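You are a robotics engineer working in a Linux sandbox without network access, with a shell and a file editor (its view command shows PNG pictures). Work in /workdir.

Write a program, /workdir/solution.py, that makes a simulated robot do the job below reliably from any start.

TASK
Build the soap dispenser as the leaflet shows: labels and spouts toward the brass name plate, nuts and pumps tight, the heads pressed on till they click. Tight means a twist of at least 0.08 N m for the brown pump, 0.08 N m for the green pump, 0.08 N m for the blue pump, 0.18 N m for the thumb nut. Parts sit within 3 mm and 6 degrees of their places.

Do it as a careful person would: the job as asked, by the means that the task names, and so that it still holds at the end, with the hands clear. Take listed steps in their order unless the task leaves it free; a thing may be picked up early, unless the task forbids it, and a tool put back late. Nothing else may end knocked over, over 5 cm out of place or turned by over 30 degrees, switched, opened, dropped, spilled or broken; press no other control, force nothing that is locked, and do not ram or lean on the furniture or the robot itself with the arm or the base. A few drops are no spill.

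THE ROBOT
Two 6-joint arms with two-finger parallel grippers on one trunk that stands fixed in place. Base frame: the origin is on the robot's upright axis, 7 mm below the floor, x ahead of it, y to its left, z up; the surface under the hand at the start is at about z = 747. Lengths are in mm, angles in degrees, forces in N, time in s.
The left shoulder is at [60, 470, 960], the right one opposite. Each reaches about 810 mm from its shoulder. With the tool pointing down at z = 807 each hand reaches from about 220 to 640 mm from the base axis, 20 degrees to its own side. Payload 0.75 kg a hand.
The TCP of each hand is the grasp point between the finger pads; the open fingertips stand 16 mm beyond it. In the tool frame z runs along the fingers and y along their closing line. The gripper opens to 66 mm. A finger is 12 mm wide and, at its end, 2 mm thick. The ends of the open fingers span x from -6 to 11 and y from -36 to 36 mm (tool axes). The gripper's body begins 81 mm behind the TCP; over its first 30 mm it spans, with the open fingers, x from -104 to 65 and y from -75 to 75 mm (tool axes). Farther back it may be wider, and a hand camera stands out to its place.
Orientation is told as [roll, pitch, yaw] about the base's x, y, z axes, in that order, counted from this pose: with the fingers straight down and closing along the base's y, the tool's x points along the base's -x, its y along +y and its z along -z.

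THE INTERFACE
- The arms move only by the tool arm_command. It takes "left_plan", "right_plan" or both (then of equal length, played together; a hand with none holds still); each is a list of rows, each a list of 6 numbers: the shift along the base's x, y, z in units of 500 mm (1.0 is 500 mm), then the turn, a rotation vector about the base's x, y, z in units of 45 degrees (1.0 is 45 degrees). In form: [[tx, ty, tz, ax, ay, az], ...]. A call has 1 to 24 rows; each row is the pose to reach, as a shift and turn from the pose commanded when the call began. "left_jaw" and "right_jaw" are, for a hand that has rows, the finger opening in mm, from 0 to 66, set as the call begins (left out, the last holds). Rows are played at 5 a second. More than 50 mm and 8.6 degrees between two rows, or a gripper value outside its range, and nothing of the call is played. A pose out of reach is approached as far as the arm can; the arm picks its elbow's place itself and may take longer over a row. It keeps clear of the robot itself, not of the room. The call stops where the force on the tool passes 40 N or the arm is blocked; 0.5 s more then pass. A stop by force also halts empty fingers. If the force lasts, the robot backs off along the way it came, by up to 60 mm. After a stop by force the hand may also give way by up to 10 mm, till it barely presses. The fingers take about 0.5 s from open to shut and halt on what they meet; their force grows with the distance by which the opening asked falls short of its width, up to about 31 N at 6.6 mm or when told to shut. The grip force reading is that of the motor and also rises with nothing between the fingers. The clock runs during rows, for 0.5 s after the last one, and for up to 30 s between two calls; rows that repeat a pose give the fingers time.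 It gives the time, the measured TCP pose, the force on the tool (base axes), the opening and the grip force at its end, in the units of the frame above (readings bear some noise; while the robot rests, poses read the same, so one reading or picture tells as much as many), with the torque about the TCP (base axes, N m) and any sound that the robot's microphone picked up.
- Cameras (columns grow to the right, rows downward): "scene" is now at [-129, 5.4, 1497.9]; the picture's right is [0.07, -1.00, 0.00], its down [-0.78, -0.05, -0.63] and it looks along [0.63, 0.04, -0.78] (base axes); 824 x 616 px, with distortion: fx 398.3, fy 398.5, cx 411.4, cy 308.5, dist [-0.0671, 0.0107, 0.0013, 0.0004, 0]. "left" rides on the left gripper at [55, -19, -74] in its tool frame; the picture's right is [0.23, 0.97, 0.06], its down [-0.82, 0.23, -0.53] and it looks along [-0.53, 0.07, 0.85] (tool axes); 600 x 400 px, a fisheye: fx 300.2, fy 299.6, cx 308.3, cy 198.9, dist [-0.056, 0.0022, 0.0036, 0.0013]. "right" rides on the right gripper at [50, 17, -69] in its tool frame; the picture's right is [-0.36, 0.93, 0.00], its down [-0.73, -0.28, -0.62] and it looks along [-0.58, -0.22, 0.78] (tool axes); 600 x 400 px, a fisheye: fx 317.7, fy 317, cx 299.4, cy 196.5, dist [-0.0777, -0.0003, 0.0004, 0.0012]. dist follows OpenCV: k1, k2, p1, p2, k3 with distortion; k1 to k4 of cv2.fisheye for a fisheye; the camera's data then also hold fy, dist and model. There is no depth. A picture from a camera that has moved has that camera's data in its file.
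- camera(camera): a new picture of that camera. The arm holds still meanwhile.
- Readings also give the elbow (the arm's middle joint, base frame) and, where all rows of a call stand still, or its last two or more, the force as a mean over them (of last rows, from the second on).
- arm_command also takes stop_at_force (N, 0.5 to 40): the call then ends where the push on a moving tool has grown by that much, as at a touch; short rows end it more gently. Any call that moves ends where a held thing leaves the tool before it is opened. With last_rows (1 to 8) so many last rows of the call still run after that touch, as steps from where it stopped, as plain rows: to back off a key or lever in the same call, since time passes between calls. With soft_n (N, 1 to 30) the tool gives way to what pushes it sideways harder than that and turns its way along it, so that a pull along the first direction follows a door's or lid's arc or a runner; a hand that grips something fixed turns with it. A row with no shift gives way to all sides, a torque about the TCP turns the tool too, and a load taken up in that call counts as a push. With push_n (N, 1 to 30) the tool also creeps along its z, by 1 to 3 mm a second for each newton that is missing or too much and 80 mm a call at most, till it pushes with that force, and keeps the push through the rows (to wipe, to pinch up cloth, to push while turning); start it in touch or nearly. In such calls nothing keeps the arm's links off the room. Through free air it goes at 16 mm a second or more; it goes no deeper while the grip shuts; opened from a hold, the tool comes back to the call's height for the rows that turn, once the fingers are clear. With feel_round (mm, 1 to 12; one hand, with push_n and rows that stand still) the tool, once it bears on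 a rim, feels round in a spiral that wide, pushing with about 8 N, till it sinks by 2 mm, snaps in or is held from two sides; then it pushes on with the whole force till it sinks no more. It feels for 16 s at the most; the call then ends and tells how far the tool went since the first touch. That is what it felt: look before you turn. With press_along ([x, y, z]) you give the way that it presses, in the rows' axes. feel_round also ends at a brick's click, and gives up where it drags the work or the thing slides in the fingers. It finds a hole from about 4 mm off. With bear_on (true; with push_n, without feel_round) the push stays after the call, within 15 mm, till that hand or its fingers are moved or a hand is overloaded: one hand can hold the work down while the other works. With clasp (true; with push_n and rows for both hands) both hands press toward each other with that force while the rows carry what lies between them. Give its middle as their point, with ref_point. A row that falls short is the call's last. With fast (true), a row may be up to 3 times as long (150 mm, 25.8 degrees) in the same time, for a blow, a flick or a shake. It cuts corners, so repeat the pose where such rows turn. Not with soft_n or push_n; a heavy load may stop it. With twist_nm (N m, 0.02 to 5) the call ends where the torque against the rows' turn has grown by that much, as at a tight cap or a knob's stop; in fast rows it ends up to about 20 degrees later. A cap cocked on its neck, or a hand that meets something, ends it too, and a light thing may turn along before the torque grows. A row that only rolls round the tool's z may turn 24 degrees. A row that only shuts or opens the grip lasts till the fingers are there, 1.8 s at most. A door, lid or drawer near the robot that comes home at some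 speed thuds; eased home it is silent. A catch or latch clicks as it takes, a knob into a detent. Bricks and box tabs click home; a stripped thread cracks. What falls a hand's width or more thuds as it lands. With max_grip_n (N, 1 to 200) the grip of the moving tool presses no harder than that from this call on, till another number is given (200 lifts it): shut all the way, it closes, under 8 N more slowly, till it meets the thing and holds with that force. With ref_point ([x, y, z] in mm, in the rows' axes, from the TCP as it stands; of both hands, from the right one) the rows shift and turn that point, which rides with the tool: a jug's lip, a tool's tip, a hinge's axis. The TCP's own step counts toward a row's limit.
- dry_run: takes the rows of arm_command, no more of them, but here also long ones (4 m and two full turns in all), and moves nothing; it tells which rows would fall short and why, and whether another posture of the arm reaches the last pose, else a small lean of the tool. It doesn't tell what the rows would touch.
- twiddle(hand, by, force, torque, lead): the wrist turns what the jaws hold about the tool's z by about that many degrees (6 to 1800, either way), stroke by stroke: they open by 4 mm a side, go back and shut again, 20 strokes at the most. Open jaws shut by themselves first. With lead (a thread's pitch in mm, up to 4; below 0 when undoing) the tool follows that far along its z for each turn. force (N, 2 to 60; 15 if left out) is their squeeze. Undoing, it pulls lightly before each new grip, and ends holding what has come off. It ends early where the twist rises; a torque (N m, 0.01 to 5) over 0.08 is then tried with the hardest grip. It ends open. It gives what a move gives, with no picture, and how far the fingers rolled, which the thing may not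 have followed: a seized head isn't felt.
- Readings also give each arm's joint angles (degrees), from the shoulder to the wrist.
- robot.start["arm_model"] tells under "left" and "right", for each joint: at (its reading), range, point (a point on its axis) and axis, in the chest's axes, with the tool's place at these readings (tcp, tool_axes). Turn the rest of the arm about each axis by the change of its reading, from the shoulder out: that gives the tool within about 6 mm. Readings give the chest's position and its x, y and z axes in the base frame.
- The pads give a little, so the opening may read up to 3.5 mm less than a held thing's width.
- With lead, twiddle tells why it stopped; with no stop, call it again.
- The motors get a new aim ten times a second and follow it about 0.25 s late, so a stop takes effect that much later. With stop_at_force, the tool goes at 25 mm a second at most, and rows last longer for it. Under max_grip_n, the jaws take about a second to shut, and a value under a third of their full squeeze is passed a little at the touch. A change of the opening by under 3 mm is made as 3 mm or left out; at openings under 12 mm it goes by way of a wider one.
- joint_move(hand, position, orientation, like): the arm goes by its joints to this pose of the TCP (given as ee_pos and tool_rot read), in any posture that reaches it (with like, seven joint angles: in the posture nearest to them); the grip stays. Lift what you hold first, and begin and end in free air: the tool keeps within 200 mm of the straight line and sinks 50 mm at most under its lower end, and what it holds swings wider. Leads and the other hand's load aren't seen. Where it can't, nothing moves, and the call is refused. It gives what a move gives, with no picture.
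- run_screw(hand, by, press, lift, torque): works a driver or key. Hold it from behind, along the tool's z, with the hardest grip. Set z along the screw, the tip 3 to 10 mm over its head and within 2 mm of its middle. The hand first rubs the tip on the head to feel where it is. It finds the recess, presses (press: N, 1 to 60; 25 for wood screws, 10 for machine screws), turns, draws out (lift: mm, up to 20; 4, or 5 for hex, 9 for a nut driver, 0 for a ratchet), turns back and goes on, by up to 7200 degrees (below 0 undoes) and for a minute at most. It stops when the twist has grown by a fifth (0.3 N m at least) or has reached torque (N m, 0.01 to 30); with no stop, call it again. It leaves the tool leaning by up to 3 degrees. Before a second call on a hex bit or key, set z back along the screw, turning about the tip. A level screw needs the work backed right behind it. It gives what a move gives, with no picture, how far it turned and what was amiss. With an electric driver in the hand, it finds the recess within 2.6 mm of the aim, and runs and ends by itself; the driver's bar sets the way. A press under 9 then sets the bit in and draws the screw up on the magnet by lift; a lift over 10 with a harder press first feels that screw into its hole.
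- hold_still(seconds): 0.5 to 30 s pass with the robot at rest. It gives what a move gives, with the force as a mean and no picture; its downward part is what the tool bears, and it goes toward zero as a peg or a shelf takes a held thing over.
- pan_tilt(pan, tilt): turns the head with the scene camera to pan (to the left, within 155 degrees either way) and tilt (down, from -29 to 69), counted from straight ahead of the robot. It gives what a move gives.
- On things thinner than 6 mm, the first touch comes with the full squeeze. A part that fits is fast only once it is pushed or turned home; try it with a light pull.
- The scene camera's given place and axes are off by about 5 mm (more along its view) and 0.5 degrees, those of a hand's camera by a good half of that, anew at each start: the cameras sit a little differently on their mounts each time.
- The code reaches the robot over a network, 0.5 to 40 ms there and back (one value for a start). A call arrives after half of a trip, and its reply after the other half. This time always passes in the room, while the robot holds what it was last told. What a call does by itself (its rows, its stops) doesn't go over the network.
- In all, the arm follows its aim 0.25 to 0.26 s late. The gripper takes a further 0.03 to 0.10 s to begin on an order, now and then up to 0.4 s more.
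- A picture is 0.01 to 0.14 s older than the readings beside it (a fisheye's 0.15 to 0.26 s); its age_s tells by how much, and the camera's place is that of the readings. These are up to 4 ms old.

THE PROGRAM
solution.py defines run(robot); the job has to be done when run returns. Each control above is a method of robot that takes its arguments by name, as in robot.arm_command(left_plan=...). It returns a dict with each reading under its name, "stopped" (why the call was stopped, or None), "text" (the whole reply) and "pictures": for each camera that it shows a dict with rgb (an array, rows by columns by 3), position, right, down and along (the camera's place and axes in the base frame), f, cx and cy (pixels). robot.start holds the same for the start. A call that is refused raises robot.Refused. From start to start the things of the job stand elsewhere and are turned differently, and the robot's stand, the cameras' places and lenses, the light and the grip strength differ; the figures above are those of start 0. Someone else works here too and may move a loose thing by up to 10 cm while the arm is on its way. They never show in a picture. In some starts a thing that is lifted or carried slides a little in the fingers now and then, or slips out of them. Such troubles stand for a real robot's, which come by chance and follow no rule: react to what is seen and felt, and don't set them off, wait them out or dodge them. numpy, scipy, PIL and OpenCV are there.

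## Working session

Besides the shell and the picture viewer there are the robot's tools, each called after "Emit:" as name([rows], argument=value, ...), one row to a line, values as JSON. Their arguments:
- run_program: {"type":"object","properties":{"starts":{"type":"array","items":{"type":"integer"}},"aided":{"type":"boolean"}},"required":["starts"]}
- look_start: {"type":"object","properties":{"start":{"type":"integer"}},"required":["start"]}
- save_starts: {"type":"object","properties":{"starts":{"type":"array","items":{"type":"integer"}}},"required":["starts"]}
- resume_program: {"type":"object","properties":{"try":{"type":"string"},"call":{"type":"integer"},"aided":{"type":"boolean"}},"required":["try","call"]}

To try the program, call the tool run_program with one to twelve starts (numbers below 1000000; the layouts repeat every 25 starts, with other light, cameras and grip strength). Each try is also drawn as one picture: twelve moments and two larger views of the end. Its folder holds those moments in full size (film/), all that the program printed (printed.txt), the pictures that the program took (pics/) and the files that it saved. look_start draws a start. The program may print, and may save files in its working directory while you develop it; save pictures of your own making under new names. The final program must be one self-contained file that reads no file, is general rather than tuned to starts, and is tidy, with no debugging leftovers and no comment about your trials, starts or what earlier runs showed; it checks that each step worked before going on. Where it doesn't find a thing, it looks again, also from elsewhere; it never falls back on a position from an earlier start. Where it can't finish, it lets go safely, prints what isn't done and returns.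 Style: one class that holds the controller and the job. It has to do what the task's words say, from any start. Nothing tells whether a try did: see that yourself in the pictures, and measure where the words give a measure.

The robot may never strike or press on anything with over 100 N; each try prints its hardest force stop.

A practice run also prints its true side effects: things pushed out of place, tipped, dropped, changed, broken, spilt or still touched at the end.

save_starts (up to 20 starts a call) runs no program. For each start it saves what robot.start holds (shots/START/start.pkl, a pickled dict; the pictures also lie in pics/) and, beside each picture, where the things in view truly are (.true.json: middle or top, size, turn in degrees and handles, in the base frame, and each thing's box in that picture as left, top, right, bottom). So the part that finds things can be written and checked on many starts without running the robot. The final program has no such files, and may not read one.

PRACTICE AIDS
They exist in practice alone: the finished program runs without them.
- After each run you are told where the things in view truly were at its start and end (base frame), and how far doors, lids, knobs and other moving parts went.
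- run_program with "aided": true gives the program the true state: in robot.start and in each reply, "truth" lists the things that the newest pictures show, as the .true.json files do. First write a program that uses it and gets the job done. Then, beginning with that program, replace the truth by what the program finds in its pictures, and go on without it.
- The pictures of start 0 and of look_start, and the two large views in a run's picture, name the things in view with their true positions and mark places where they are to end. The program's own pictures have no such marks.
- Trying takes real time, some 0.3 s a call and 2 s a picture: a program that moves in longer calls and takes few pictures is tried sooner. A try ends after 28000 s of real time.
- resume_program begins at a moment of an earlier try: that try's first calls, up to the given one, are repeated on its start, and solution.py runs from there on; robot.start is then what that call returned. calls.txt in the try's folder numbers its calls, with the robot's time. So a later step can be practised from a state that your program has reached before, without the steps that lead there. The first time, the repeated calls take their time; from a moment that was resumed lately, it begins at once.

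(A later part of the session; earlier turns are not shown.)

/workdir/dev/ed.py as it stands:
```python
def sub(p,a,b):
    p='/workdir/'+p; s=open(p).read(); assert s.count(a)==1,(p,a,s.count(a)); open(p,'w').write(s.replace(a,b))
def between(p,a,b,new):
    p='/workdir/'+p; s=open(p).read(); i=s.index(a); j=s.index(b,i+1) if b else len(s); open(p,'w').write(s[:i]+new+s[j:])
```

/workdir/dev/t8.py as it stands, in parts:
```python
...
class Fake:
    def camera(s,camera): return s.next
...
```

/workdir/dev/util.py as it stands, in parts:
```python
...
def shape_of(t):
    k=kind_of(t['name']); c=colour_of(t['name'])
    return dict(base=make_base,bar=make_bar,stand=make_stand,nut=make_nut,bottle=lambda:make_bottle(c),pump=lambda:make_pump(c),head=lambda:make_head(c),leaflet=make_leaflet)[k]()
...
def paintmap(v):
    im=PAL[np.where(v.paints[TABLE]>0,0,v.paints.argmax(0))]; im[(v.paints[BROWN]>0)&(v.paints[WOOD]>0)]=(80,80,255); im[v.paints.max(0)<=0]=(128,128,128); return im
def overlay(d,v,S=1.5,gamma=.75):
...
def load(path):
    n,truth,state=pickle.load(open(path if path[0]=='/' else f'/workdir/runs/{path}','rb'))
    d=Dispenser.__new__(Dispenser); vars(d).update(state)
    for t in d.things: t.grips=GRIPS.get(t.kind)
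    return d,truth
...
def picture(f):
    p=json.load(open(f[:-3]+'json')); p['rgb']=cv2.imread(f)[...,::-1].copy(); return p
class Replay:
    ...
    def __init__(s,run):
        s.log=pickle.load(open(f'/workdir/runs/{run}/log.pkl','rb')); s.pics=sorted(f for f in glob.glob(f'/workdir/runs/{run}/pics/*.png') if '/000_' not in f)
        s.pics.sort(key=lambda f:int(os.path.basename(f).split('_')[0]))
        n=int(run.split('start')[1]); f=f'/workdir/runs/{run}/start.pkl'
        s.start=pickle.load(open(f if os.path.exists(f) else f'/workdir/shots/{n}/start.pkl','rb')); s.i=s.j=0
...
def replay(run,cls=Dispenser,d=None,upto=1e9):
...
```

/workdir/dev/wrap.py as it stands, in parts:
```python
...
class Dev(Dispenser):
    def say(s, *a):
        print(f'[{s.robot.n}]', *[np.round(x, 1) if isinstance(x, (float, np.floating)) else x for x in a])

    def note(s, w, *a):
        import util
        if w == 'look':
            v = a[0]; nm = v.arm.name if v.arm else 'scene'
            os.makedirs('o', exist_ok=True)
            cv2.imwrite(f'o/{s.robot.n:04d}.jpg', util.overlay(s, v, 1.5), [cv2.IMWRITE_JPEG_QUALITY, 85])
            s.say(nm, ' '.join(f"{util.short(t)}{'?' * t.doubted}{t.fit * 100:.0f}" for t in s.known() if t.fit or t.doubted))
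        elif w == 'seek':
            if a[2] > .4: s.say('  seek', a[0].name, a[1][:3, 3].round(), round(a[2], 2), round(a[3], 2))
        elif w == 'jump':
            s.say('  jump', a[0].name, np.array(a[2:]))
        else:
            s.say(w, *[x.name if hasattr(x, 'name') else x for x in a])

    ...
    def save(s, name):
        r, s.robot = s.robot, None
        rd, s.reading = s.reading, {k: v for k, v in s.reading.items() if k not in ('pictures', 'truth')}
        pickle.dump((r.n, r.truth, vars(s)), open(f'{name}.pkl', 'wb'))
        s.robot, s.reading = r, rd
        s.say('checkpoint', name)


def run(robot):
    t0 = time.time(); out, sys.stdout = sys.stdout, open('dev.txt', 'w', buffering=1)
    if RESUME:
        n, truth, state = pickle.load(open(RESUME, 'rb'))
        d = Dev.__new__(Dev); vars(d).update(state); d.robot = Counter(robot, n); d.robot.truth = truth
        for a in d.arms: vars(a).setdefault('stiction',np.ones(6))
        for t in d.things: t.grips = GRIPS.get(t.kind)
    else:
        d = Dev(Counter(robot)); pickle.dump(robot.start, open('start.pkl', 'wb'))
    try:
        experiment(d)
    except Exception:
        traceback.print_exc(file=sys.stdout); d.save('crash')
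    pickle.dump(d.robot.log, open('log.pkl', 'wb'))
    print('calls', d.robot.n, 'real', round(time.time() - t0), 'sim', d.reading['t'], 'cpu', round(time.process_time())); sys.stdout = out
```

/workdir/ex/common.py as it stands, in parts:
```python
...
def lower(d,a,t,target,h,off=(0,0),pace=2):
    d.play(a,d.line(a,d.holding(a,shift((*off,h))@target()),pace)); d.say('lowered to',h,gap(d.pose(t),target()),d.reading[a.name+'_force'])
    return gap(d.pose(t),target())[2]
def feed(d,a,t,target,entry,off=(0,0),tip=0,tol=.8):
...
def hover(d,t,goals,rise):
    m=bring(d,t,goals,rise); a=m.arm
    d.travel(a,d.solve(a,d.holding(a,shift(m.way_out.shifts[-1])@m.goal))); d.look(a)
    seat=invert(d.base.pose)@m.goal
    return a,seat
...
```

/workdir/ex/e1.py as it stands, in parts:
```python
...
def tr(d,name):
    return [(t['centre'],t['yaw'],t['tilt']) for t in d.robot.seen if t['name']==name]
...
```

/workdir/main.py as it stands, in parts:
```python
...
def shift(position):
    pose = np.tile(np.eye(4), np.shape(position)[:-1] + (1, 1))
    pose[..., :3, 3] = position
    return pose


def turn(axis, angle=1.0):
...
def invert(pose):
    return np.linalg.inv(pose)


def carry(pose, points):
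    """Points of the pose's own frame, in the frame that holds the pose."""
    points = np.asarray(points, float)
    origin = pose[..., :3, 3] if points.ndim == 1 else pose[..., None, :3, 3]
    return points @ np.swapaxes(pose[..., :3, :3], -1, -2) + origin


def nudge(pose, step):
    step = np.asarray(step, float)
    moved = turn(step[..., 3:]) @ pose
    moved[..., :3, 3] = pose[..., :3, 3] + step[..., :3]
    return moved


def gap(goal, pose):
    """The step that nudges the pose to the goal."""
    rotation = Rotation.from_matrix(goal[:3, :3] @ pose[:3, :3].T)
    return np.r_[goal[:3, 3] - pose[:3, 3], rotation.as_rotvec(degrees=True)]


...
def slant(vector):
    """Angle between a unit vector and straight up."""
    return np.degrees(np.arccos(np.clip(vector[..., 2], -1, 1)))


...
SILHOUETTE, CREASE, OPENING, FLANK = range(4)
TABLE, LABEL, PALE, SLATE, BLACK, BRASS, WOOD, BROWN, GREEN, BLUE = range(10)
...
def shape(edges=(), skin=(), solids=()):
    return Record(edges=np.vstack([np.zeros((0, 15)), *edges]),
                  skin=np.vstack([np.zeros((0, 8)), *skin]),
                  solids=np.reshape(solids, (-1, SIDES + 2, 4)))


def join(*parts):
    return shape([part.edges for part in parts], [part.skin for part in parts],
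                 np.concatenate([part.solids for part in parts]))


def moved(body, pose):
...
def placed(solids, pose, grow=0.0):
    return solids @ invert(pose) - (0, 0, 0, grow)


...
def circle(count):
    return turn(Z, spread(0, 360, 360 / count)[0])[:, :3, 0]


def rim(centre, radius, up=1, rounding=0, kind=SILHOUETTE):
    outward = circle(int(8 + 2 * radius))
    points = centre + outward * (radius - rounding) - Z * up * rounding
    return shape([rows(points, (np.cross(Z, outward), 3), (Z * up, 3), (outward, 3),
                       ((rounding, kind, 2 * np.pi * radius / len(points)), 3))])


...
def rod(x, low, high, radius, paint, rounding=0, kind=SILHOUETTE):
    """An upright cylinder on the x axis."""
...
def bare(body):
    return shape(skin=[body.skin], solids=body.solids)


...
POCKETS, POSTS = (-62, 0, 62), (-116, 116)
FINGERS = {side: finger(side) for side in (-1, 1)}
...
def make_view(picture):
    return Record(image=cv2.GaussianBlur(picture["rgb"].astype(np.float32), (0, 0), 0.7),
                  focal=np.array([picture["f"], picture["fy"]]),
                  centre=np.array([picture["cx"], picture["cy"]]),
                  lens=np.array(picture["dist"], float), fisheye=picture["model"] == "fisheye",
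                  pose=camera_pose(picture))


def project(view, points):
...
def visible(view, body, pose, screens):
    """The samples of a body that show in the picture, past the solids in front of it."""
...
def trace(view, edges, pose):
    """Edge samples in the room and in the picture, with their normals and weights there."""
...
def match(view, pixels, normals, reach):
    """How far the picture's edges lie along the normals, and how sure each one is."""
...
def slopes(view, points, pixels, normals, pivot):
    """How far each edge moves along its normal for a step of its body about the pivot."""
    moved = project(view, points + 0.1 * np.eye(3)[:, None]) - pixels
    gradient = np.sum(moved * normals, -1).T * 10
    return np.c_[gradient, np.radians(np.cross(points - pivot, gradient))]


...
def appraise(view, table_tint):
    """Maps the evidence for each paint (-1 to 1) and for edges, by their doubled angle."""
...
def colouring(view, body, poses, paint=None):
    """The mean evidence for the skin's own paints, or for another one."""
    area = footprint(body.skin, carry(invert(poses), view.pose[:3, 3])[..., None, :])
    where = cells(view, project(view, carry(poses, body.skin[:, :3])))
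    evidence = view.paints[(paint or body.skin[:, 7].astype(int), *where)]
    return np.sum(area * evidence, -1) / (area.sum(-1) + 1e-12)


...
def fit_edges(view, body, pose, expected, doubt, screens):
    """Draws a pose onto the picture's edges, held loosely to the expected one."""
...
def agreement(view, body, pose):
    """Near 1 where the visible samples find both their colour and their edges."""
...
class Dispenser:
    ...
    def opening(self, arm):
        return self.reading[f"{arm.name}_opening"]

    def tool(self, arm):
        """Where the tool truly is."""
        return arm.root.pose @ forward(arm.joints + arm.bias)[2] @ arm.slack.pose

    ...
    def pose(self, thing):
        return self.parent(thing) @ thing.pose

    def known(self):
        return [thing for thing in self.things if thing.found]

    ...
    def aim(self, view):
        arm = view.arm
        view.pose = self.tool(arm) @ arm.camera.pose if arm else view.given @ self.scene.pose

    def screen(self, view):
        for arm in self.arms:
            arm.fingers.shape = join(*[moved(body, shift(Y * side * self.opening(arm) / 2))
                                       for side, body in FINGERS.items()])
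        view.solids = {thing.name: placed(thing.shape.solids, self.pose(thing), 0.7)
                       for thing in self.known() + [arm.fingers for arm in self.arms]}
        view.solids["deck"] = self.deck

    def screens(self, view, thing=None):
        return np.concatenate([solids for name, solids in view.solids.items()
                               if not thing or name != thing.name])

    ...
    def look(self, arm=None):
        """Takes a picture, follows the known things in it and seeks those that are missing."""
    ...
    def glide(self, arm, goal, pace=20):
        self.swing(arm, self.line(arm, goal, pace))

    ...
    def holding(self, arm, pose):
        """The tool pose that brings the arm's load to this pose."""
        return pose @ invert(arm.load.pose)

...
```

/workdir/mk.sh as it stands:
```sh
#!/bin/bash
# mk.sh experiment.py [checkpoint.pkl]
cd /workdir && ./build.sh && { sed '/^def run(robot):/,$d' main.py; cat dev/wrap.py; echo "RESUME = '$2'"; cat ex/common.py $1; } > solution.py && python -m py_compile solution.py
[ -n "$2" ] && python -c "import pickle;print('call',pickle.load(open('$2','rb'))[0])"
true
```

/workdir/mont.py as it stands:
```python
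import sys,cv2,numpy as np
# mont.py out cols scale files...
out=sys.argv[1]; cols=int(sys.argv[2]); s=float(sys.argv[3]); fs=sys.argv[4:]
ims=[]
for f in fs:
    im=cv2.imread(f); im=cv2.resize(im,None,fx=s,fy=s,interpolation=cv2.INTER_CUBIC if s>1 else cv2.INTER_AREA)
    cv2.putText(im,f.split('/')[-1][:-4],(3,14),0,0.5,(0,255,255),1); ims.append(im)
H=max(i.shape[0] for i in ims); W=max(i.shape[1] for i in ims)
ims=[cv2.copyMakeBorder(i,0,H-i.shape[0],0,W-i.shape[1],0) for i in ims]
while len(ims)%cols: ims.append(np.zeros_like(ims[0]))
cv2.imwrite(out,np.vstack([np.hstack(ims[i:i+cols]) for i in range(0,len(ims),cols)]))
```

View /workdir/start0/pics/000_scene.png

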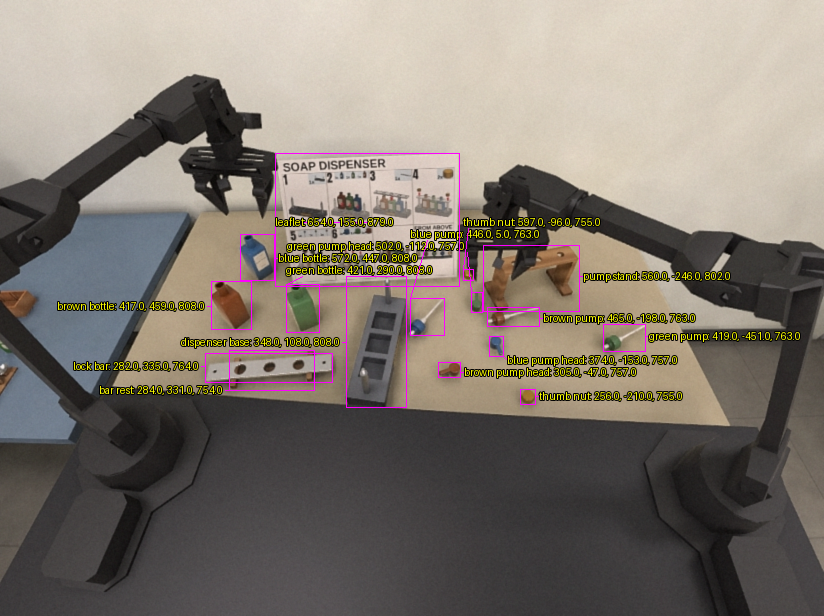

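```bash
cd /workdir && PYTHONPATH=dev python - <<'E'
from ed import *
sub('dev/wrap.py',"        for t in d.things: t.grips","        for t in d.frames: vars(t).setdefault('mounted',False)\n        for t in d.things: t.grips")
sub('dev/util.py',"    for t in d.things: t.grips","    for t in d.frames: vars(t).setdefault('mounted',False)\n    for t in d.things: t.grips")
E
cat > ex/e9.py <<'E'
def experiment(d):
    i=0; nm='brown'
    t=d.pumps[i]
    a,seat=hover(d,t,d.base.pose@shift((POCKETS[i],0,120))@turn(Z,np.arange(0,360,15.)),135)
    d.save('pump_hover')
    d.say(gap(t.pose,invert(a.grip.pose)),slant(-d.tool(a)[:3,2]),tr(d,nm+' pump'))
    b=d.bottles[i]
    target=lambda: shift(carry(b.pose,Z*108)-carry(d.base.pose,seat[:3,3]))@d.base.pose@seat
    feed(d,a,t,target,111.5,tip=-97.5,tol=2.5); d.say(tr(d,nm+' pump'))
    d.glide(a,d.holding(a,shift(Z*70)@target()),8); d.look(a)
    feed(d,a,t,target,28,tol=1.2); d.say(tr(d,nm+' pump'))
    d.save('pump_in')
    for h in (18,14,11,8,5):
        lower(d,a,t,target,h); d.look(a); d.say('then',gap(d.pose(t),target()),tr(d,nm+' pump'),tr(d,nm+' bottle'))
        if d.reading[a.name+'_force'][2]>12: break
    d.save('pump_on')
E
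./mk.sh ex/e9.py /workdir/runs/024_start0/crash.pkl
```

```text
call 458
```

Emit:
resume_program(try="024_start0", call=458, aided=true)

```text
start 0: the program ran to its end; ended at 659 s after 43 calls; force stops 0; side effects: ds pump brown is still touched; picture: runs/027_start0/film.png
truly, at the start (base frame, mm): dispenser base middle [348.0, 108.0, 808.0], turned -5.0 degrees; brown bottle middle [417.0, 459.0, 808.0], turned 147.0 degrees; green bottle middle [421.0, 290.0, 808.0], turned -147.0 degrees; blue bottle middle [572.0, 447.0, 808.0], turned -36.0 degrees; lock bar middle [282.0, 335.0, 764.0], turned 100.0 degrees; brown pump middle [465.0, -198.0, 763.0], turned -68.0 degrees; brown pump head middle [305.0, -47.0, 757.0], turned -154.0 degrees; green pump middle [419.0, -451.0, 763.0], turned -59.0 degrees; green pump head middle [502.0, -112.0, 757.0], turned 89.0 degrees; blue pump middle [446.0, 5.0, 763.0], turned -32.0 degrees; blue pump head middle [374.0, -153.0, 757.0], turned -75.0 degrees; thumb nut middle [256.0, -210.0, 755.0], turned -4.0 degrees; thumb nut middle [597.0, -96.0, 755.0], turned -38.0 degrees; pump stand middle [560.0, -246.0, 802.0], turned -70.0 degrees; bar rest middle [284.0, 331.0, 754.0], turned -79.0 degrees; leaflet middle [654.0, 155.0, 879.0], turned -82.0 degrees
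truly, at the end (base frame, mm): dispenser base middle [348.0, 109.0, 808.0], turned -5.0 degrees; brown bottle middle [287.0, 115.0, 820.0], turned -5.0 degrees; green bottle middle [347.0, 109.0, 820.0], turned -5.0 degrees; blue bottle middle [409.0, 103.0, 820.0], turned -5.0 degrees; lock bar middle [347.0, 111.0, 857.0], turned 175.0 degrees; brown pump middle [288.0, 115.0, 848.0], turned -82.0 degrees; brown pump head middle [305.0, -47.0, 757.0], turned -154.0 degrees; green pump middle [419.0, -451.0, 763.0], turned -59.0 degrees; green pump head middle [502.0, -112.0, 757.0], turned 89.0 degrees; blue pump middle [446.0, 5.0, 763.0], turned -32.0 degrees; blue pump head middle [374.0, -153.0, 757.0], turned -75.0 degrees; thumb nut middle [232.0, 120.0, 868.0], turned -116.0 degrees; thumb nut middle [597.0, -96.0, 755.0], turned -38.0 degrees; bar rest middle [283.0, 331.0, 754.0], turned -79.0 degrees; leaflet middle [654.0, 155.0, 879.0], turned -82.0 degrees
```

```bash
cd /workdir && cat runs/027_start0/dev.txt; ls runs/027_start0/o; python mont.py v/a.png 3 0.6 $(ls runs/027_start0/o/*.jpg | sed -n '2p;3p;6p;7p;11p;$p')
```

```text
[458] direct brown pump right 3.6 [ 50.   70.   47.  -31.1  88.4 131.5] [56.9 50.2 68.7 64.5 39.3 96.3]
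[462] right st:73 rP:65 gP:66 bH:75
[465] right st:71 rP:43 gP:75 gH:53 bH:41
[470] gripped brown pump 30.9 [ 0.74 -0.77  0.25  0.19  0.01 -0.08]
[475] right lf:90 base:68 bar:88 rB:73 rP:42 rH:73 1N:57
[475] checkpoint pump_hover
[475] [ 0.74  0.    0.25  0.19  0.01 -0.08] 49.4 [([286.0, 116.0, 962.0], -79.0, 1)]
[477] right lf:90 base:73 bar:92 rB:74 rP:49 rH:73 1N:61
[479] right lf:90 base:68 bar:87 rB:76 rP:45 rH:73 1N:63
[481] right lf:90 base:68 bar:89 rB:79 rP:45 rH:73
[483] right lf:91 base:71 bar:83 rB:81 rP:47 rH:74
[483] fed [ 2.9  1.6 21.6] [-0.2  0.6  8.1] [0.4 0.3 7.4] [ 0.7 -1.4  2.5] [ 0.05 -0.2  -0.14] [1.23 1.25 0.9  0.81 0.62 1.17]
[483] [([287.0, 112.0, 952.0], -80.0, 0)]
[485]   jump brown bottle [21.95  1.51 -1.39  0.13  0.33  0.5  -1.38]
[485] right lf:91 base:72 bar:83 rB:67 rP:50 rH:65
[487] right base:74 bar:92 rP:48 rH:67 1N:86
[489] right base:71 bar:80 rP:49 rH:76 1N:93
[491] right base:77 bar:60 rP:39 1N:92
[491] fed [-0.8 -1.4 18.1] [-1.6 -1.3  5. ] [0.7 0.  0.4] [-0.21  0.06  0.09] [1.2  1.09 0.93 0.85 0.64 1.23]
[491] [([289.0, 112.0, 865.0], -80.0, 0)]
[491] checkpoint pump_in
[492] lowered to 18 [-0.85  0.26 16.15 -0.24 -0.26 -0.12] [2.0, 1.8, 2.1]
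[493] right base:79 bar:66 rB:74 rP:51 1N:87
[493] then [-1.16  1.63 16.25  8.12  5.13  1.64] [([288.0, 113.0, 852.0], -80.0, 1)] [([286.0, 114.0, 820.0], -5.0, 0)]
[494] lowered to 14 [-5.34  0.65 13.05  0.02  0.1  -0.16] [1.3, 2.0, -5.4]
[495] right base:76 bar:82 rB:76 rP:43 rH:64 1N:91
[495] then [-5.42  0.85 12.91  0.14  0.16 -0.21] [([286.0, 111.0, 850.0], -82.0, 5)] [([285.0, 114.0, 820.0], -5.0, 1)]
[496] lowered to 11 [-4.61  0.85 12.74  0.15  0.08 -0.28] [-4.9, -8.1, 5.8]
[497] right base:78 bar:89 rB:76 rP:44 rH:66 1N:87
[497] then [-4.3   0.64 12.93  0.14  0.06 -0.3 ] [([287.0, 111.0, 850.0], -82.0, 5)] [([286.0, 114.0, 820.0], -5.0, 0)]
[498] lowered to 8 [-3.65  1.77 12.47  0.44  0.3  -0.78] [-1.2, -2.2, 7.3]
[499] right base:75 bar:88 rB:77 rP:43 rH:61 1N:87
[499] then [-3.52  1.6  12.48  0.43  0.29 -0.77] [([287.0, 113.0, 849.0], -82.0, 5)] [([286.0, 114.0, 820.0], -5.0, 0)]
[500] lowered to 5 [-2.54  4.05 11.85  0.9   0.54 -0.96] [-7.8, -9.4, 8.7]
[501] right base:80 bar:86 rB:84 rP:40 rH:59 1N:91
[501] then [-2.45  3.46 12.15  0.93  0.55 -0.96] [([288.0, 115.0, 848.0], -82.0, 5)] [([287.0, 115.0, 820.0], -5.0, 1)]
[501] checkpoint pump_on
calls 501 real 53 sim 658.6 cpu 8
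0462.jpg
0465.jpg
0475.jpg
0477.jpg
0479.jpg
0481.jpg
0483.jpg
0485.jpg
0487.jpg
0489.jpg
0491.jpg
0493.jpg
0495.jpg
0497.jpg
0499.jpg
0501.jpg
```

View /workdir/v/a.png

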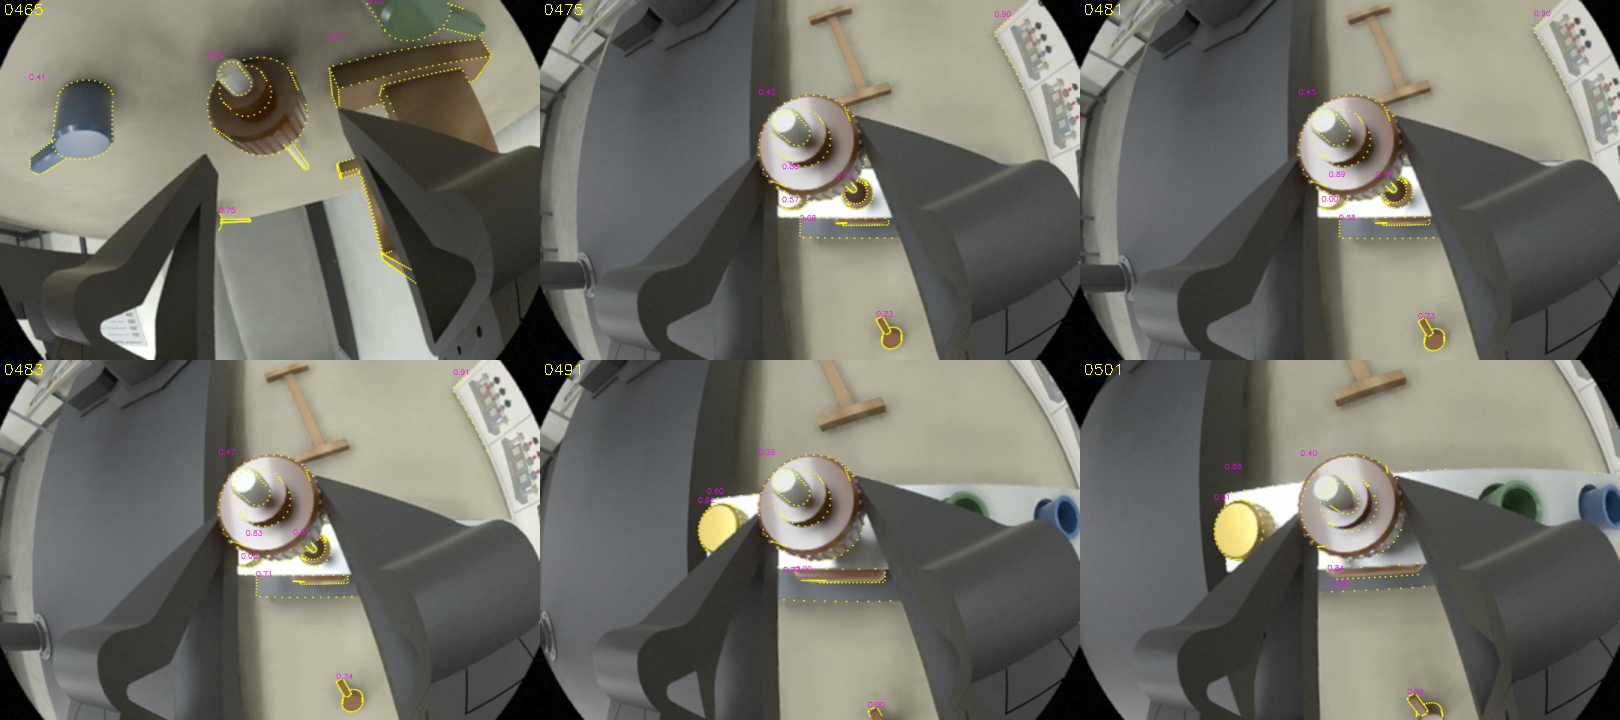

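```bash
cd /workdir && cat crop.py; ls runs/027_start0/pics | head -40; cat > dev/t19.py <<'E'
from util import *
d,truth=load('027_start0/pump_hover.pkl')
fs=sorted(glob.glob('/workdir/runs/027_start0/pics/*.png'))
print([os.path.basename(f) for f in fs])
E
PYTHONPATH=dev python dev/t19.py
```

```text
import sys,cv2
p=sys.argv[1]; x0,y0,x1,y1=map(int,sys.argv[2:6]); s=float(sys.argv[6]); out=sys.argv[7] if len(sys.argv)>7 else 'v/c.png'
im=cv2.imread(p)[y0:y1,x0:x1]
cv2.imwrite(out,cv2.resize(im,None,fx=s,fy=s,interpolation=cv2.INTER_CUBIC))
506_left.json
506_left.png
510_right.json
510_right.png
514_right.json
514_right.png
524_right.json
524_right.png
526_right.json
526_right.png
528_right.json
528_right.png
530_right.json
530_right.png
532_right.json
532_right.png
534_right.json
534_right.png
536_right.json
536_right.png
538_right.json
538_right.png
540_right.json
540_right.png
542_right.json
542_right.png
544_right.json
544_right.png
547_right.json
547_right.png
549_right.json
549_right.png
551_right.json
551_right.pngTraceback (most recent call last):
  File "/workdir/dev/t19.py", line 1, in <module>
    from util import *
  File "/workdir/dev/util.py", line 2, in <module>
    from main import *
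  File "/workdir/main.py", line 13, in <module>
    import cv2
ModuleNotFoundError: No module named 'cv2'
```

```bash
cd /workdir && echo $PYTHONPATH; cat > dev/t19.py <<'E'
from util import *
d,truth=load('027_start0/pump_hover.pkl')
a=d.arms[1]; t=a.load
v=make_view(picture('/workdir/runs/027_start0/pics/524_right.png')); v.arm=a; v.given=v.pose; d.aim(v); d.screen(v); appraise(v,a.camera.tint)
P=d.pose(t)
s=fit_edges(v,t.shape,P,P,np.diag([2,2,2,3,3,3])**2,d.screens(v,t)); print(s.fit,gap(s.pose,P),colouring(v,s.part,s.pose))
t.pose=invert(d.tool(a))@s.pose
im=overlay(d,v,6)[90*6:260*6,220*6:390*6]
pm=cv2.resize(paintmap(v)[90:260,220:390],None,fx=4,fy=4,interpolation=cv2.INTER_NEAREST)
out=np.zeros((1020,1700,3),np.uint8); out[:,:1020]=im; out[:680,1020:]=pm
cv2.imwrite('/workdir/v/a.png',out)
E
python dev/t19.py
```

```text
0.3455834799999153 [ 0.12  0.03 -0.04  0.58 -0.01 -1.38] 0.19894624770195365
```

View /workdir/v/a.png

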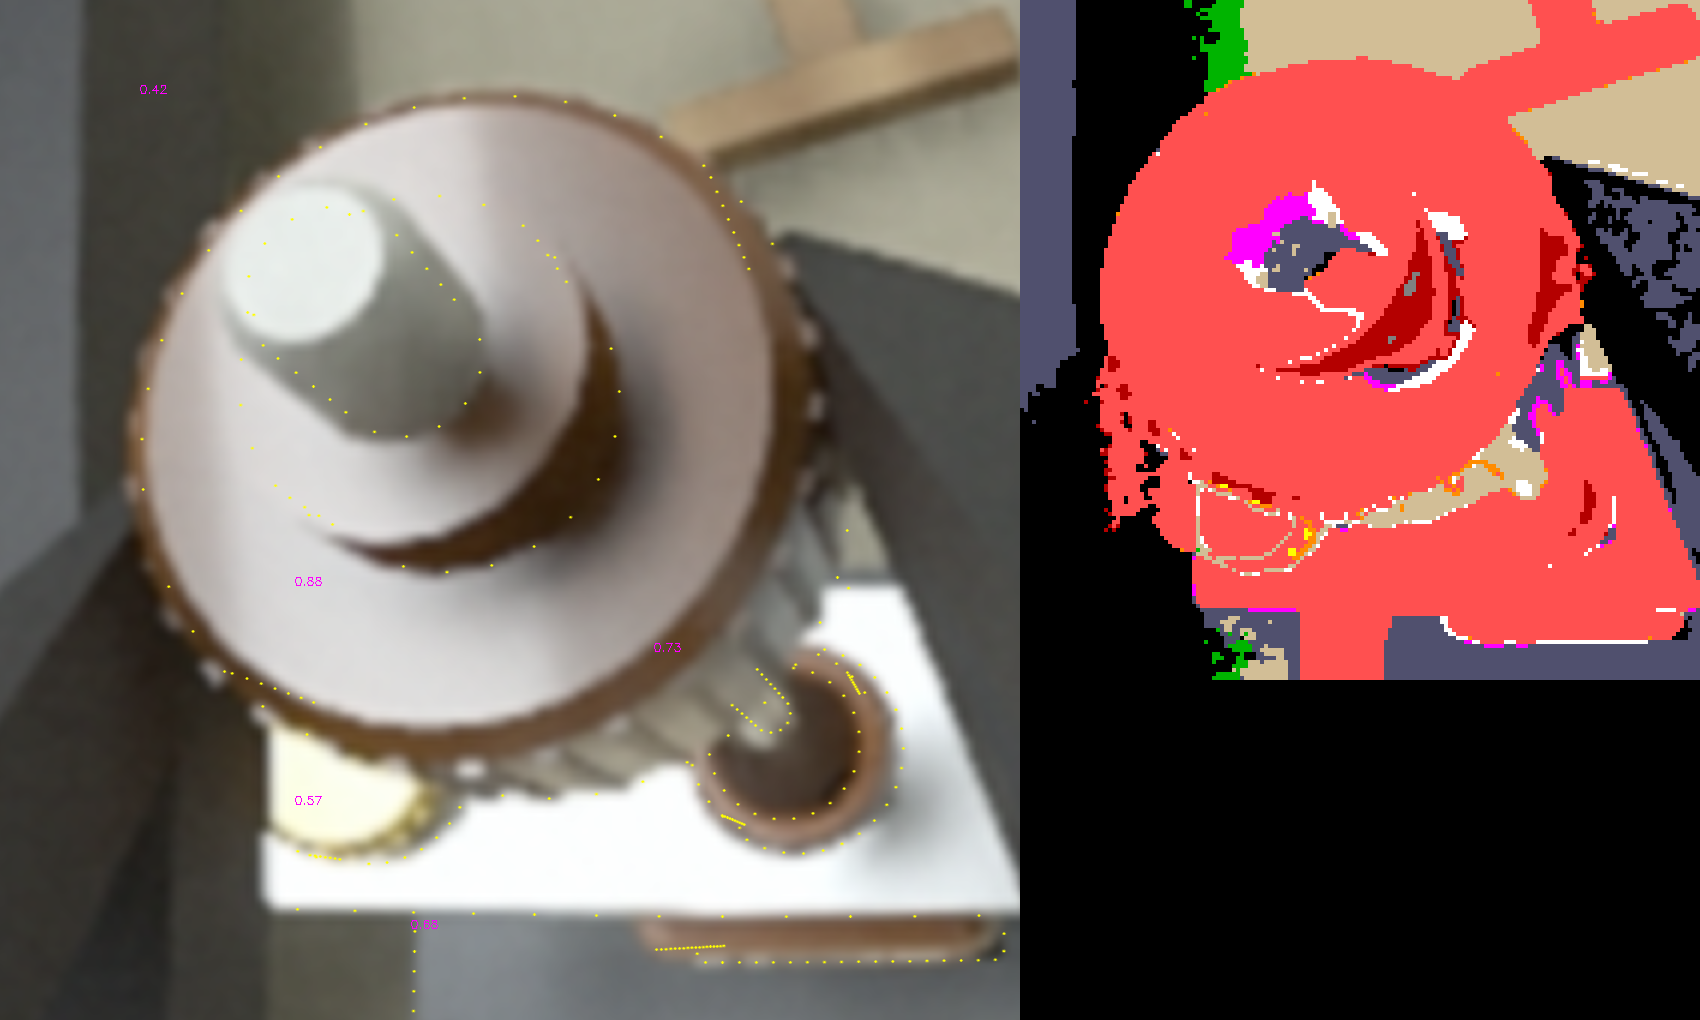

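```bash
cd /workdir && cat > dev/dims.py <<'E'
from util import *
from scipy.optimize import least_squares
def fitdims(make,par,free,views,iters=(3,2.5,2,1.5,1.2,1,1)):
    """views: list of (view,pose,screens,sigma)"""
    par=dict(par); poses=[p for v,p,s,g in views]
    for reach in iters:
        body=make(**par); n=len(body.edges); D=[]
        for k in free:
            e=make(**{**par,k:par[k]+1e-3}).edges
            if len(e)!=n: e=2*body.edges-make(**{**par,k:par[k]-1e-3}).edges
            D.append((e-body.edges)/1e-3)
        A=[];b=[];N=len(free)+6*len(views)
        for i,((v,p0,sc,sg),P) in enumerate(zip(views,poses)):
            vis=visible(v,body,P,sc).edges
            idx=[np.flatnonzero((body.edges==e).all(1))[0] for e in vis]
            pts,px,nr,w=trace(v,vis,P); off,sure=match(v,px,nr,reach)
            J=np.zeros((len(vis),N))
            for j,dd in enumerate(D): J[:,j]=np.sum((trace(v,vis+dd[idx]*.01,P)[1]-px)*nr,1)/.01
            J[:,len(free)+6*i:][:,:6]=slopes(v,pts,px,nr,P[:3,3])
            W=np.sqrt(w*sure)/(.6*reach); A.append(J*W[:,None]); b.append(off*W)
            R=np.zeros((6,N)); R[:,len(free)+6*i:][:,:6]=np.diag(1/np.array(sg)); A.append(R); b.append(gap(p0,P)/sg)
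        A.append(np.eye(len(free),N)); b.append(np.zeros(len(free)))
        A=np.vstack(A); x=np.linalg.lstsq(A,np.concatenate(b),rcond=None)[0]
        for j,k in enumerate(free): par[k]+=x[j]
        poses=[nudge(P,x[len(free)+6*i:][:6]) for i,P in enumerate(poses)]
    sd=np.sqrt(np.diag(np.linalg.inv(A.T@A)))
    print({k:(round(float(par[k]),2),round(float(sd[j]),2)) for j,k in enumerate(free)})
    return par,poses
def draw(v,body,P,sc,S=4,R=85):
    c=project(v,carry(P,[0,0,10])).astype(int); x0,y0=np.clip(c-R,0,None)
    im=cv2.resize((255*(v.image[y0:y0+2*R,x0:x0+2*R,::-1]/255)**.75).astype(np.uint8),None,fx=S,fy=S,interpolation=cv2.INTER_CUBIC)
    b=visible(v,body,P,sc)
    for p in trace(v,b.edges,P)[1]: cv2.circle(im,tuple(((p-(x0,y0)+.5)*S*16-8).astype(int)),20,(0,255,255),-1,cv2.LINE_AA,4)
    cv2.putText(im,'%.2f c%.2f'%(agreement(v,b,P),colouring(v,b,P)),(5,20),0,.7,(255,0,255),2)
    out=np.zeros((2*R*S,2*R*S,3),np.uint8); out[:im.shape[0],:im.shape[1]]=im; return out
def collect(run,d,calls,thing):
    """views of a thing at these calls of a run, replayed"""
    out=[]
    def note(w,*a):
        if w=='look' and d.robot.n in calls:
            t=thing(d); out.append((a[0],d.pose(t),d.screens(a[0],t),np.array([2,2,2,3,3,3.])))
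    d.note=note; replay(run,d=d,upto=max(calls)); del d.note
    return out
E
PYTHONPATH=dev:$PYTHONPATH python - <<'E'
from ed import *
sub('dev/util.py',"        n=int(run.split","        k=sum(l[1]=='camera' for l in s.log); s.pics=s.pics[-k:]\n        n=int(run.split")
E
cat > dev/t19.py <<'E'
from dims import *
d,truth=load('024_start0/crash.pkl'); print(truth['brown pump'],truth['brown pump head'])
V=collect('027_start0',d,(462,465,475,487,493),lambda d:d.pumps[0]); pickle.dump(V,open('/tmp/V.pkl','wb'))
def make(r=15.8,ch=14.6,top=18,rb=8,zb=25,rs=3.5,zs=36,cs=2.7,low=0,paint=BROWN):
    boss=rod(0,top,zb,rb,paint)
    return join(rod(0,low,top,r,paint,1.7),rim(Z*top,ch,kind=OPENING),bare(boss),rim(Z*zb,rb,-1),rim(Z*top,rb,-1),rod(0,zb,zs,rs,PALE,1),rim(Z*zs,cs,-1),rod(0,-14,0,5.6,PALE),rod(0,-97.5,-19,2,PALE))
par=dict(r=15.8,ch=14.6,top=18,rb=7.9,zb=25,rs=3.6,zs=36,cs=2.7,low=0)
par,poses=fitdims(make,par,['ch','rb','zb','rs','zs','cs','low'],V)
for v,P in zip(V,poses): print(gap(P,v[1]))
ims=[draw(v[0],make(**par),P,v[2],3) for v,P in zip(V,poses)]; ims.append(ims[0]*0)
cv2.imwrite('/workdir/v/a.png',np.vstack([np.hstack(ims[:3]),np.hstack(ims[3:])]))
E
python dev/t19.py
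```

```text
{'name': 'brown pump', 'centre': [465.0, -198.0, 763.0], 'size': [32.0, 32.0, 134.0], 'yaw': -68.0, 'tilt': 90, 'foot_top_z': [747.0, 779.0]} {'name': 'brown pump head', 'centre': [305.0, -47.0, 757.0], 'size': [25.0, 48.0, 20.0], 'yaw': -154.0, 'tilt': 0, 'foot_top_z': [747.0, 767.0]}
{'ch': (15.21, 0.06), 'rb': (7.75, 0.08), 'zb': (27.68, 0.2), 'rs': (3.9, 0.05), 'zs': (37.25, 0.19), 'cs': (2.43, 0.1), 'low': (-0.55, 0.18)}
[-0.31  1.03  0.4  -1.61  3.43 -0.41]
[-0.35  0.97  0.47  2.27  1.3  -1.49]
[0. 0. 0. 0. 0. 0.]
[0. 0. 0. 0. 0. 0.]
[0. 0. 0. 0. 0. 0.]
```

View /workdir/v/a.png

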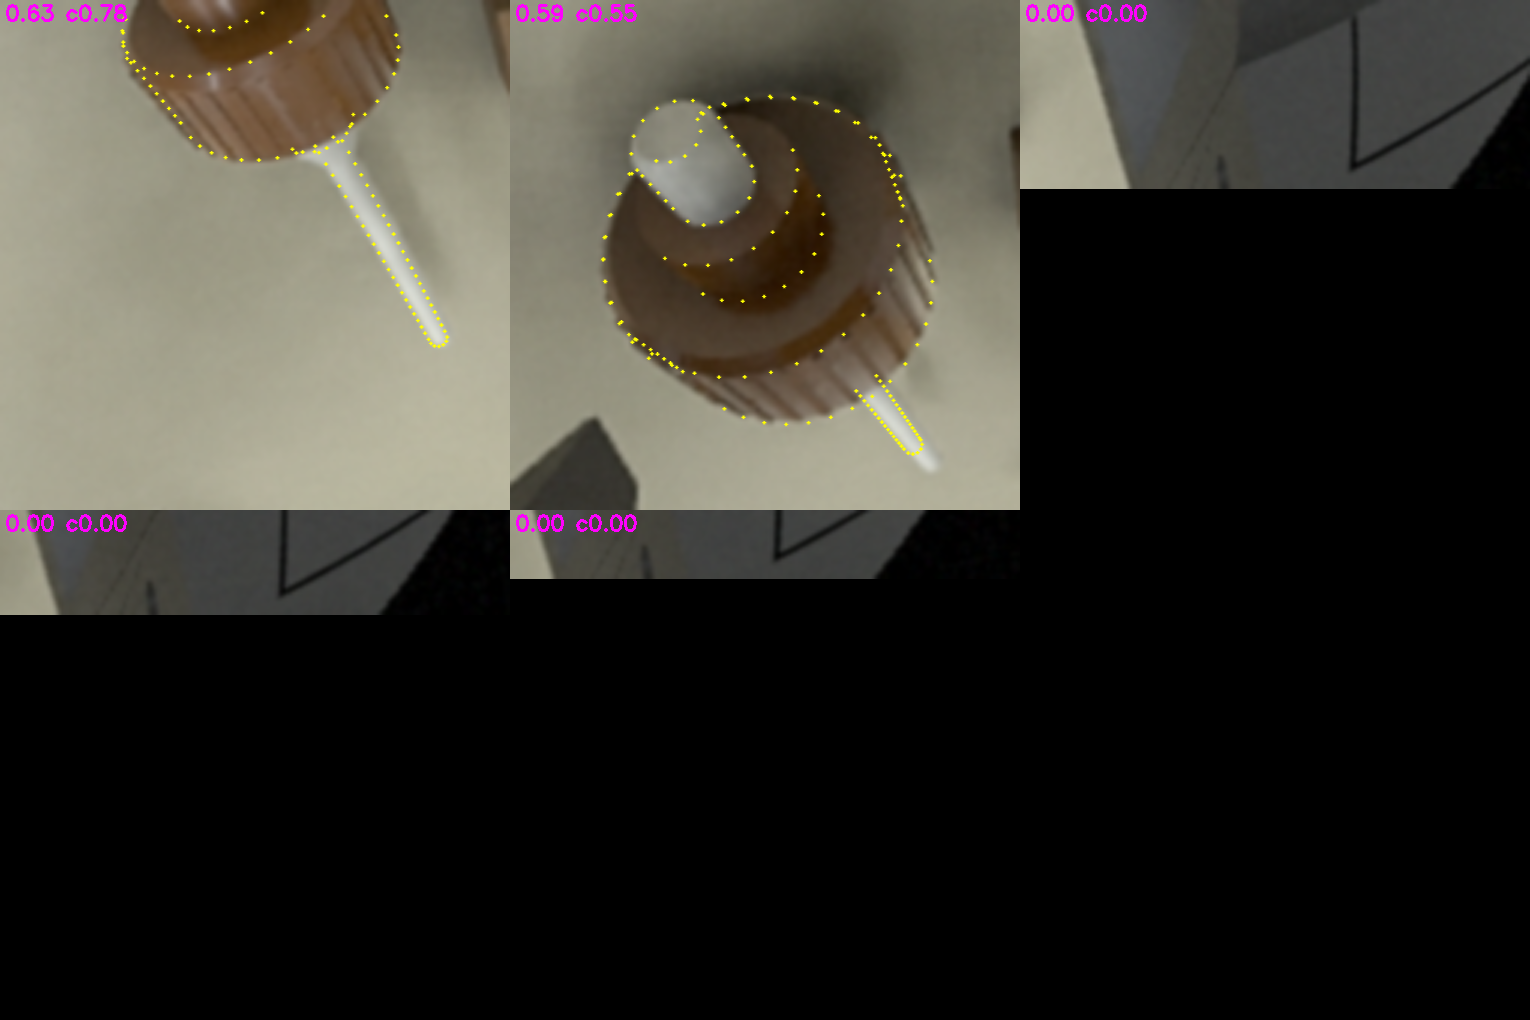

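```bash
cd /workdir && PYTHONPATH=dev:$PYTHONPATH python - <<'E'
from ed import *
sub('dev/wrap.py',"            s.say(nm, ' '.join","            pickle.dump((s.robot.n, nm, v.pose, {t.name: s.pose(t) for t in s.known()}, [(s.tool(a), s.opening(a)) for a in s.arms], (v.arm.camera if v.arm else s.scene).tint), open('looks.pkl', 'ab'))\n            s.say(nm, ' '.join")
E
cat >> dev/util.py <<'E'
def looks(run):
    """{call: loader} for every look of a run"""
    f=open(f'/workdir/runs/{run}/looks.pkl','rb'); L=[]
    while f.peek(1): L.append(pickle.load(f))
    pics=sorted(glob.glob(f'/workdir/runs/{run}/pics/*.png'),key=lambda f:int(os.path.basename(f).split('_')[0]))[-len(L):]
    def get(l,p):
        v=make_view(picture(p)); v.pose=l[2]; appraise(v,l[5]); v.things=l[3]; v.tools=l[4]; v.cam=l[1]
        v.solids={n:placed(shape_of(dict(name=n)).solids,P,.7) for n,P in l[3].items()}
        for i,(T,o) in enumerate(l[4]): v.solids[i]=placed(join(*[moved(b,shift(Y*s*o/2)) for s,b in FINGERS.items()]).solids,T,.7)
        v.screens=lambda name:np.concatenate([s for n,s in v.solids.items() if n!=name])
        return v
    return {l[0]:(lambda l=l,p=p:get(l,p)) for l,p in zip(L,pics)}
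E
cat > dev/t19.py <<'E'
from dims import *
V=pickle.load(open('/tmp/V.pkl','rb'))[:2]
for ck,f in (('pump_hover',524),('pump_in',540)):
    d,truth=load(f'027_start0/{ck}.pkl'); a=d.arms[1]; t=a.load
    v=make_view(picture(f'/workdir/runs/027_start0/pics/{f}_right.png')); v.arm=a; v.given=v.pose; d.aim(v); d.screen(v); appraise(v,a.camera.tint)
    V.append((v,d.pose(t),d.screens(v,t),np.array([2,2,2,1,1,1.])))
V=[(v,P,s,np.array([2,2,2,.5,.5,.5])) for v,P,s,g in V]
def make(r=15.8,ch=14.2,top=18,zr=16,rb=8,zb=25,rs=3.5,zs=36,cs=2.7,low=0,tip=-97.5,paint=BROWN):
    boss=rod(0,top,zb,rb,paint)
    return join(rod(0,low,zr,r,paint,kind=CREASE),rim(Z*top,ch,kind=OPENING),bare(boss),rim(Z*zb,rb,-1),rim(Z*top,rb,-1),rod(0,zb,zs,rs,PALE,1),rim(Z*zs,cs,-1),rod(0,-14,0,5.6,PALE),rod(0,tip,-19,2,PALE))
par=dict(r=15.8,ch=14.2,top=18,zr=16,rb=7.8,zb=25.5,rs=3.7,zs=36,cs=2.7,low=0,tip=-97.5)
par,poses=fitdims(make,par,['ch','zr','rb','zb','rs','zs','cs','top','tip'],V,(2,2,1.5,1.5,1.2,1,1,1))
for v,P in zip(V,poses): print(gap(P,v[1]))
ims=[draw(v[0],make(**par),P,v[2],3) for v,P in zip(V,poses)]
cv2.imwrite('/workdir/v/a.png',np.vstack([np.hstack(ims[:2]),np.hstack(ims[2:])]))
E
python dev/t19.py
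```

```text
{'ch': (14.33, 0.03), 'zr': (15.9, 0.16), 'rb': (7.91, 0.03), 'zb': (24.94, 0.2), 'rs': (3.93, 0.02), 'zs': (35.02, 0.21), 'cs': (2.92, 0.04), 'top': (18.02, 0.16), 'tip': (-96.54, 0.78)}
[-0.75  1.84  1.66  0.24  0.41 -0.22]
[-0.49  1.63  0.67 -0.23  0.08 -0.43]
[ 0.37 -0.43  2.11 -0.13 -0.35 -0.29]
[ 0.38 -0.48  2.06 -0.23 -0.35 -0.59]
```

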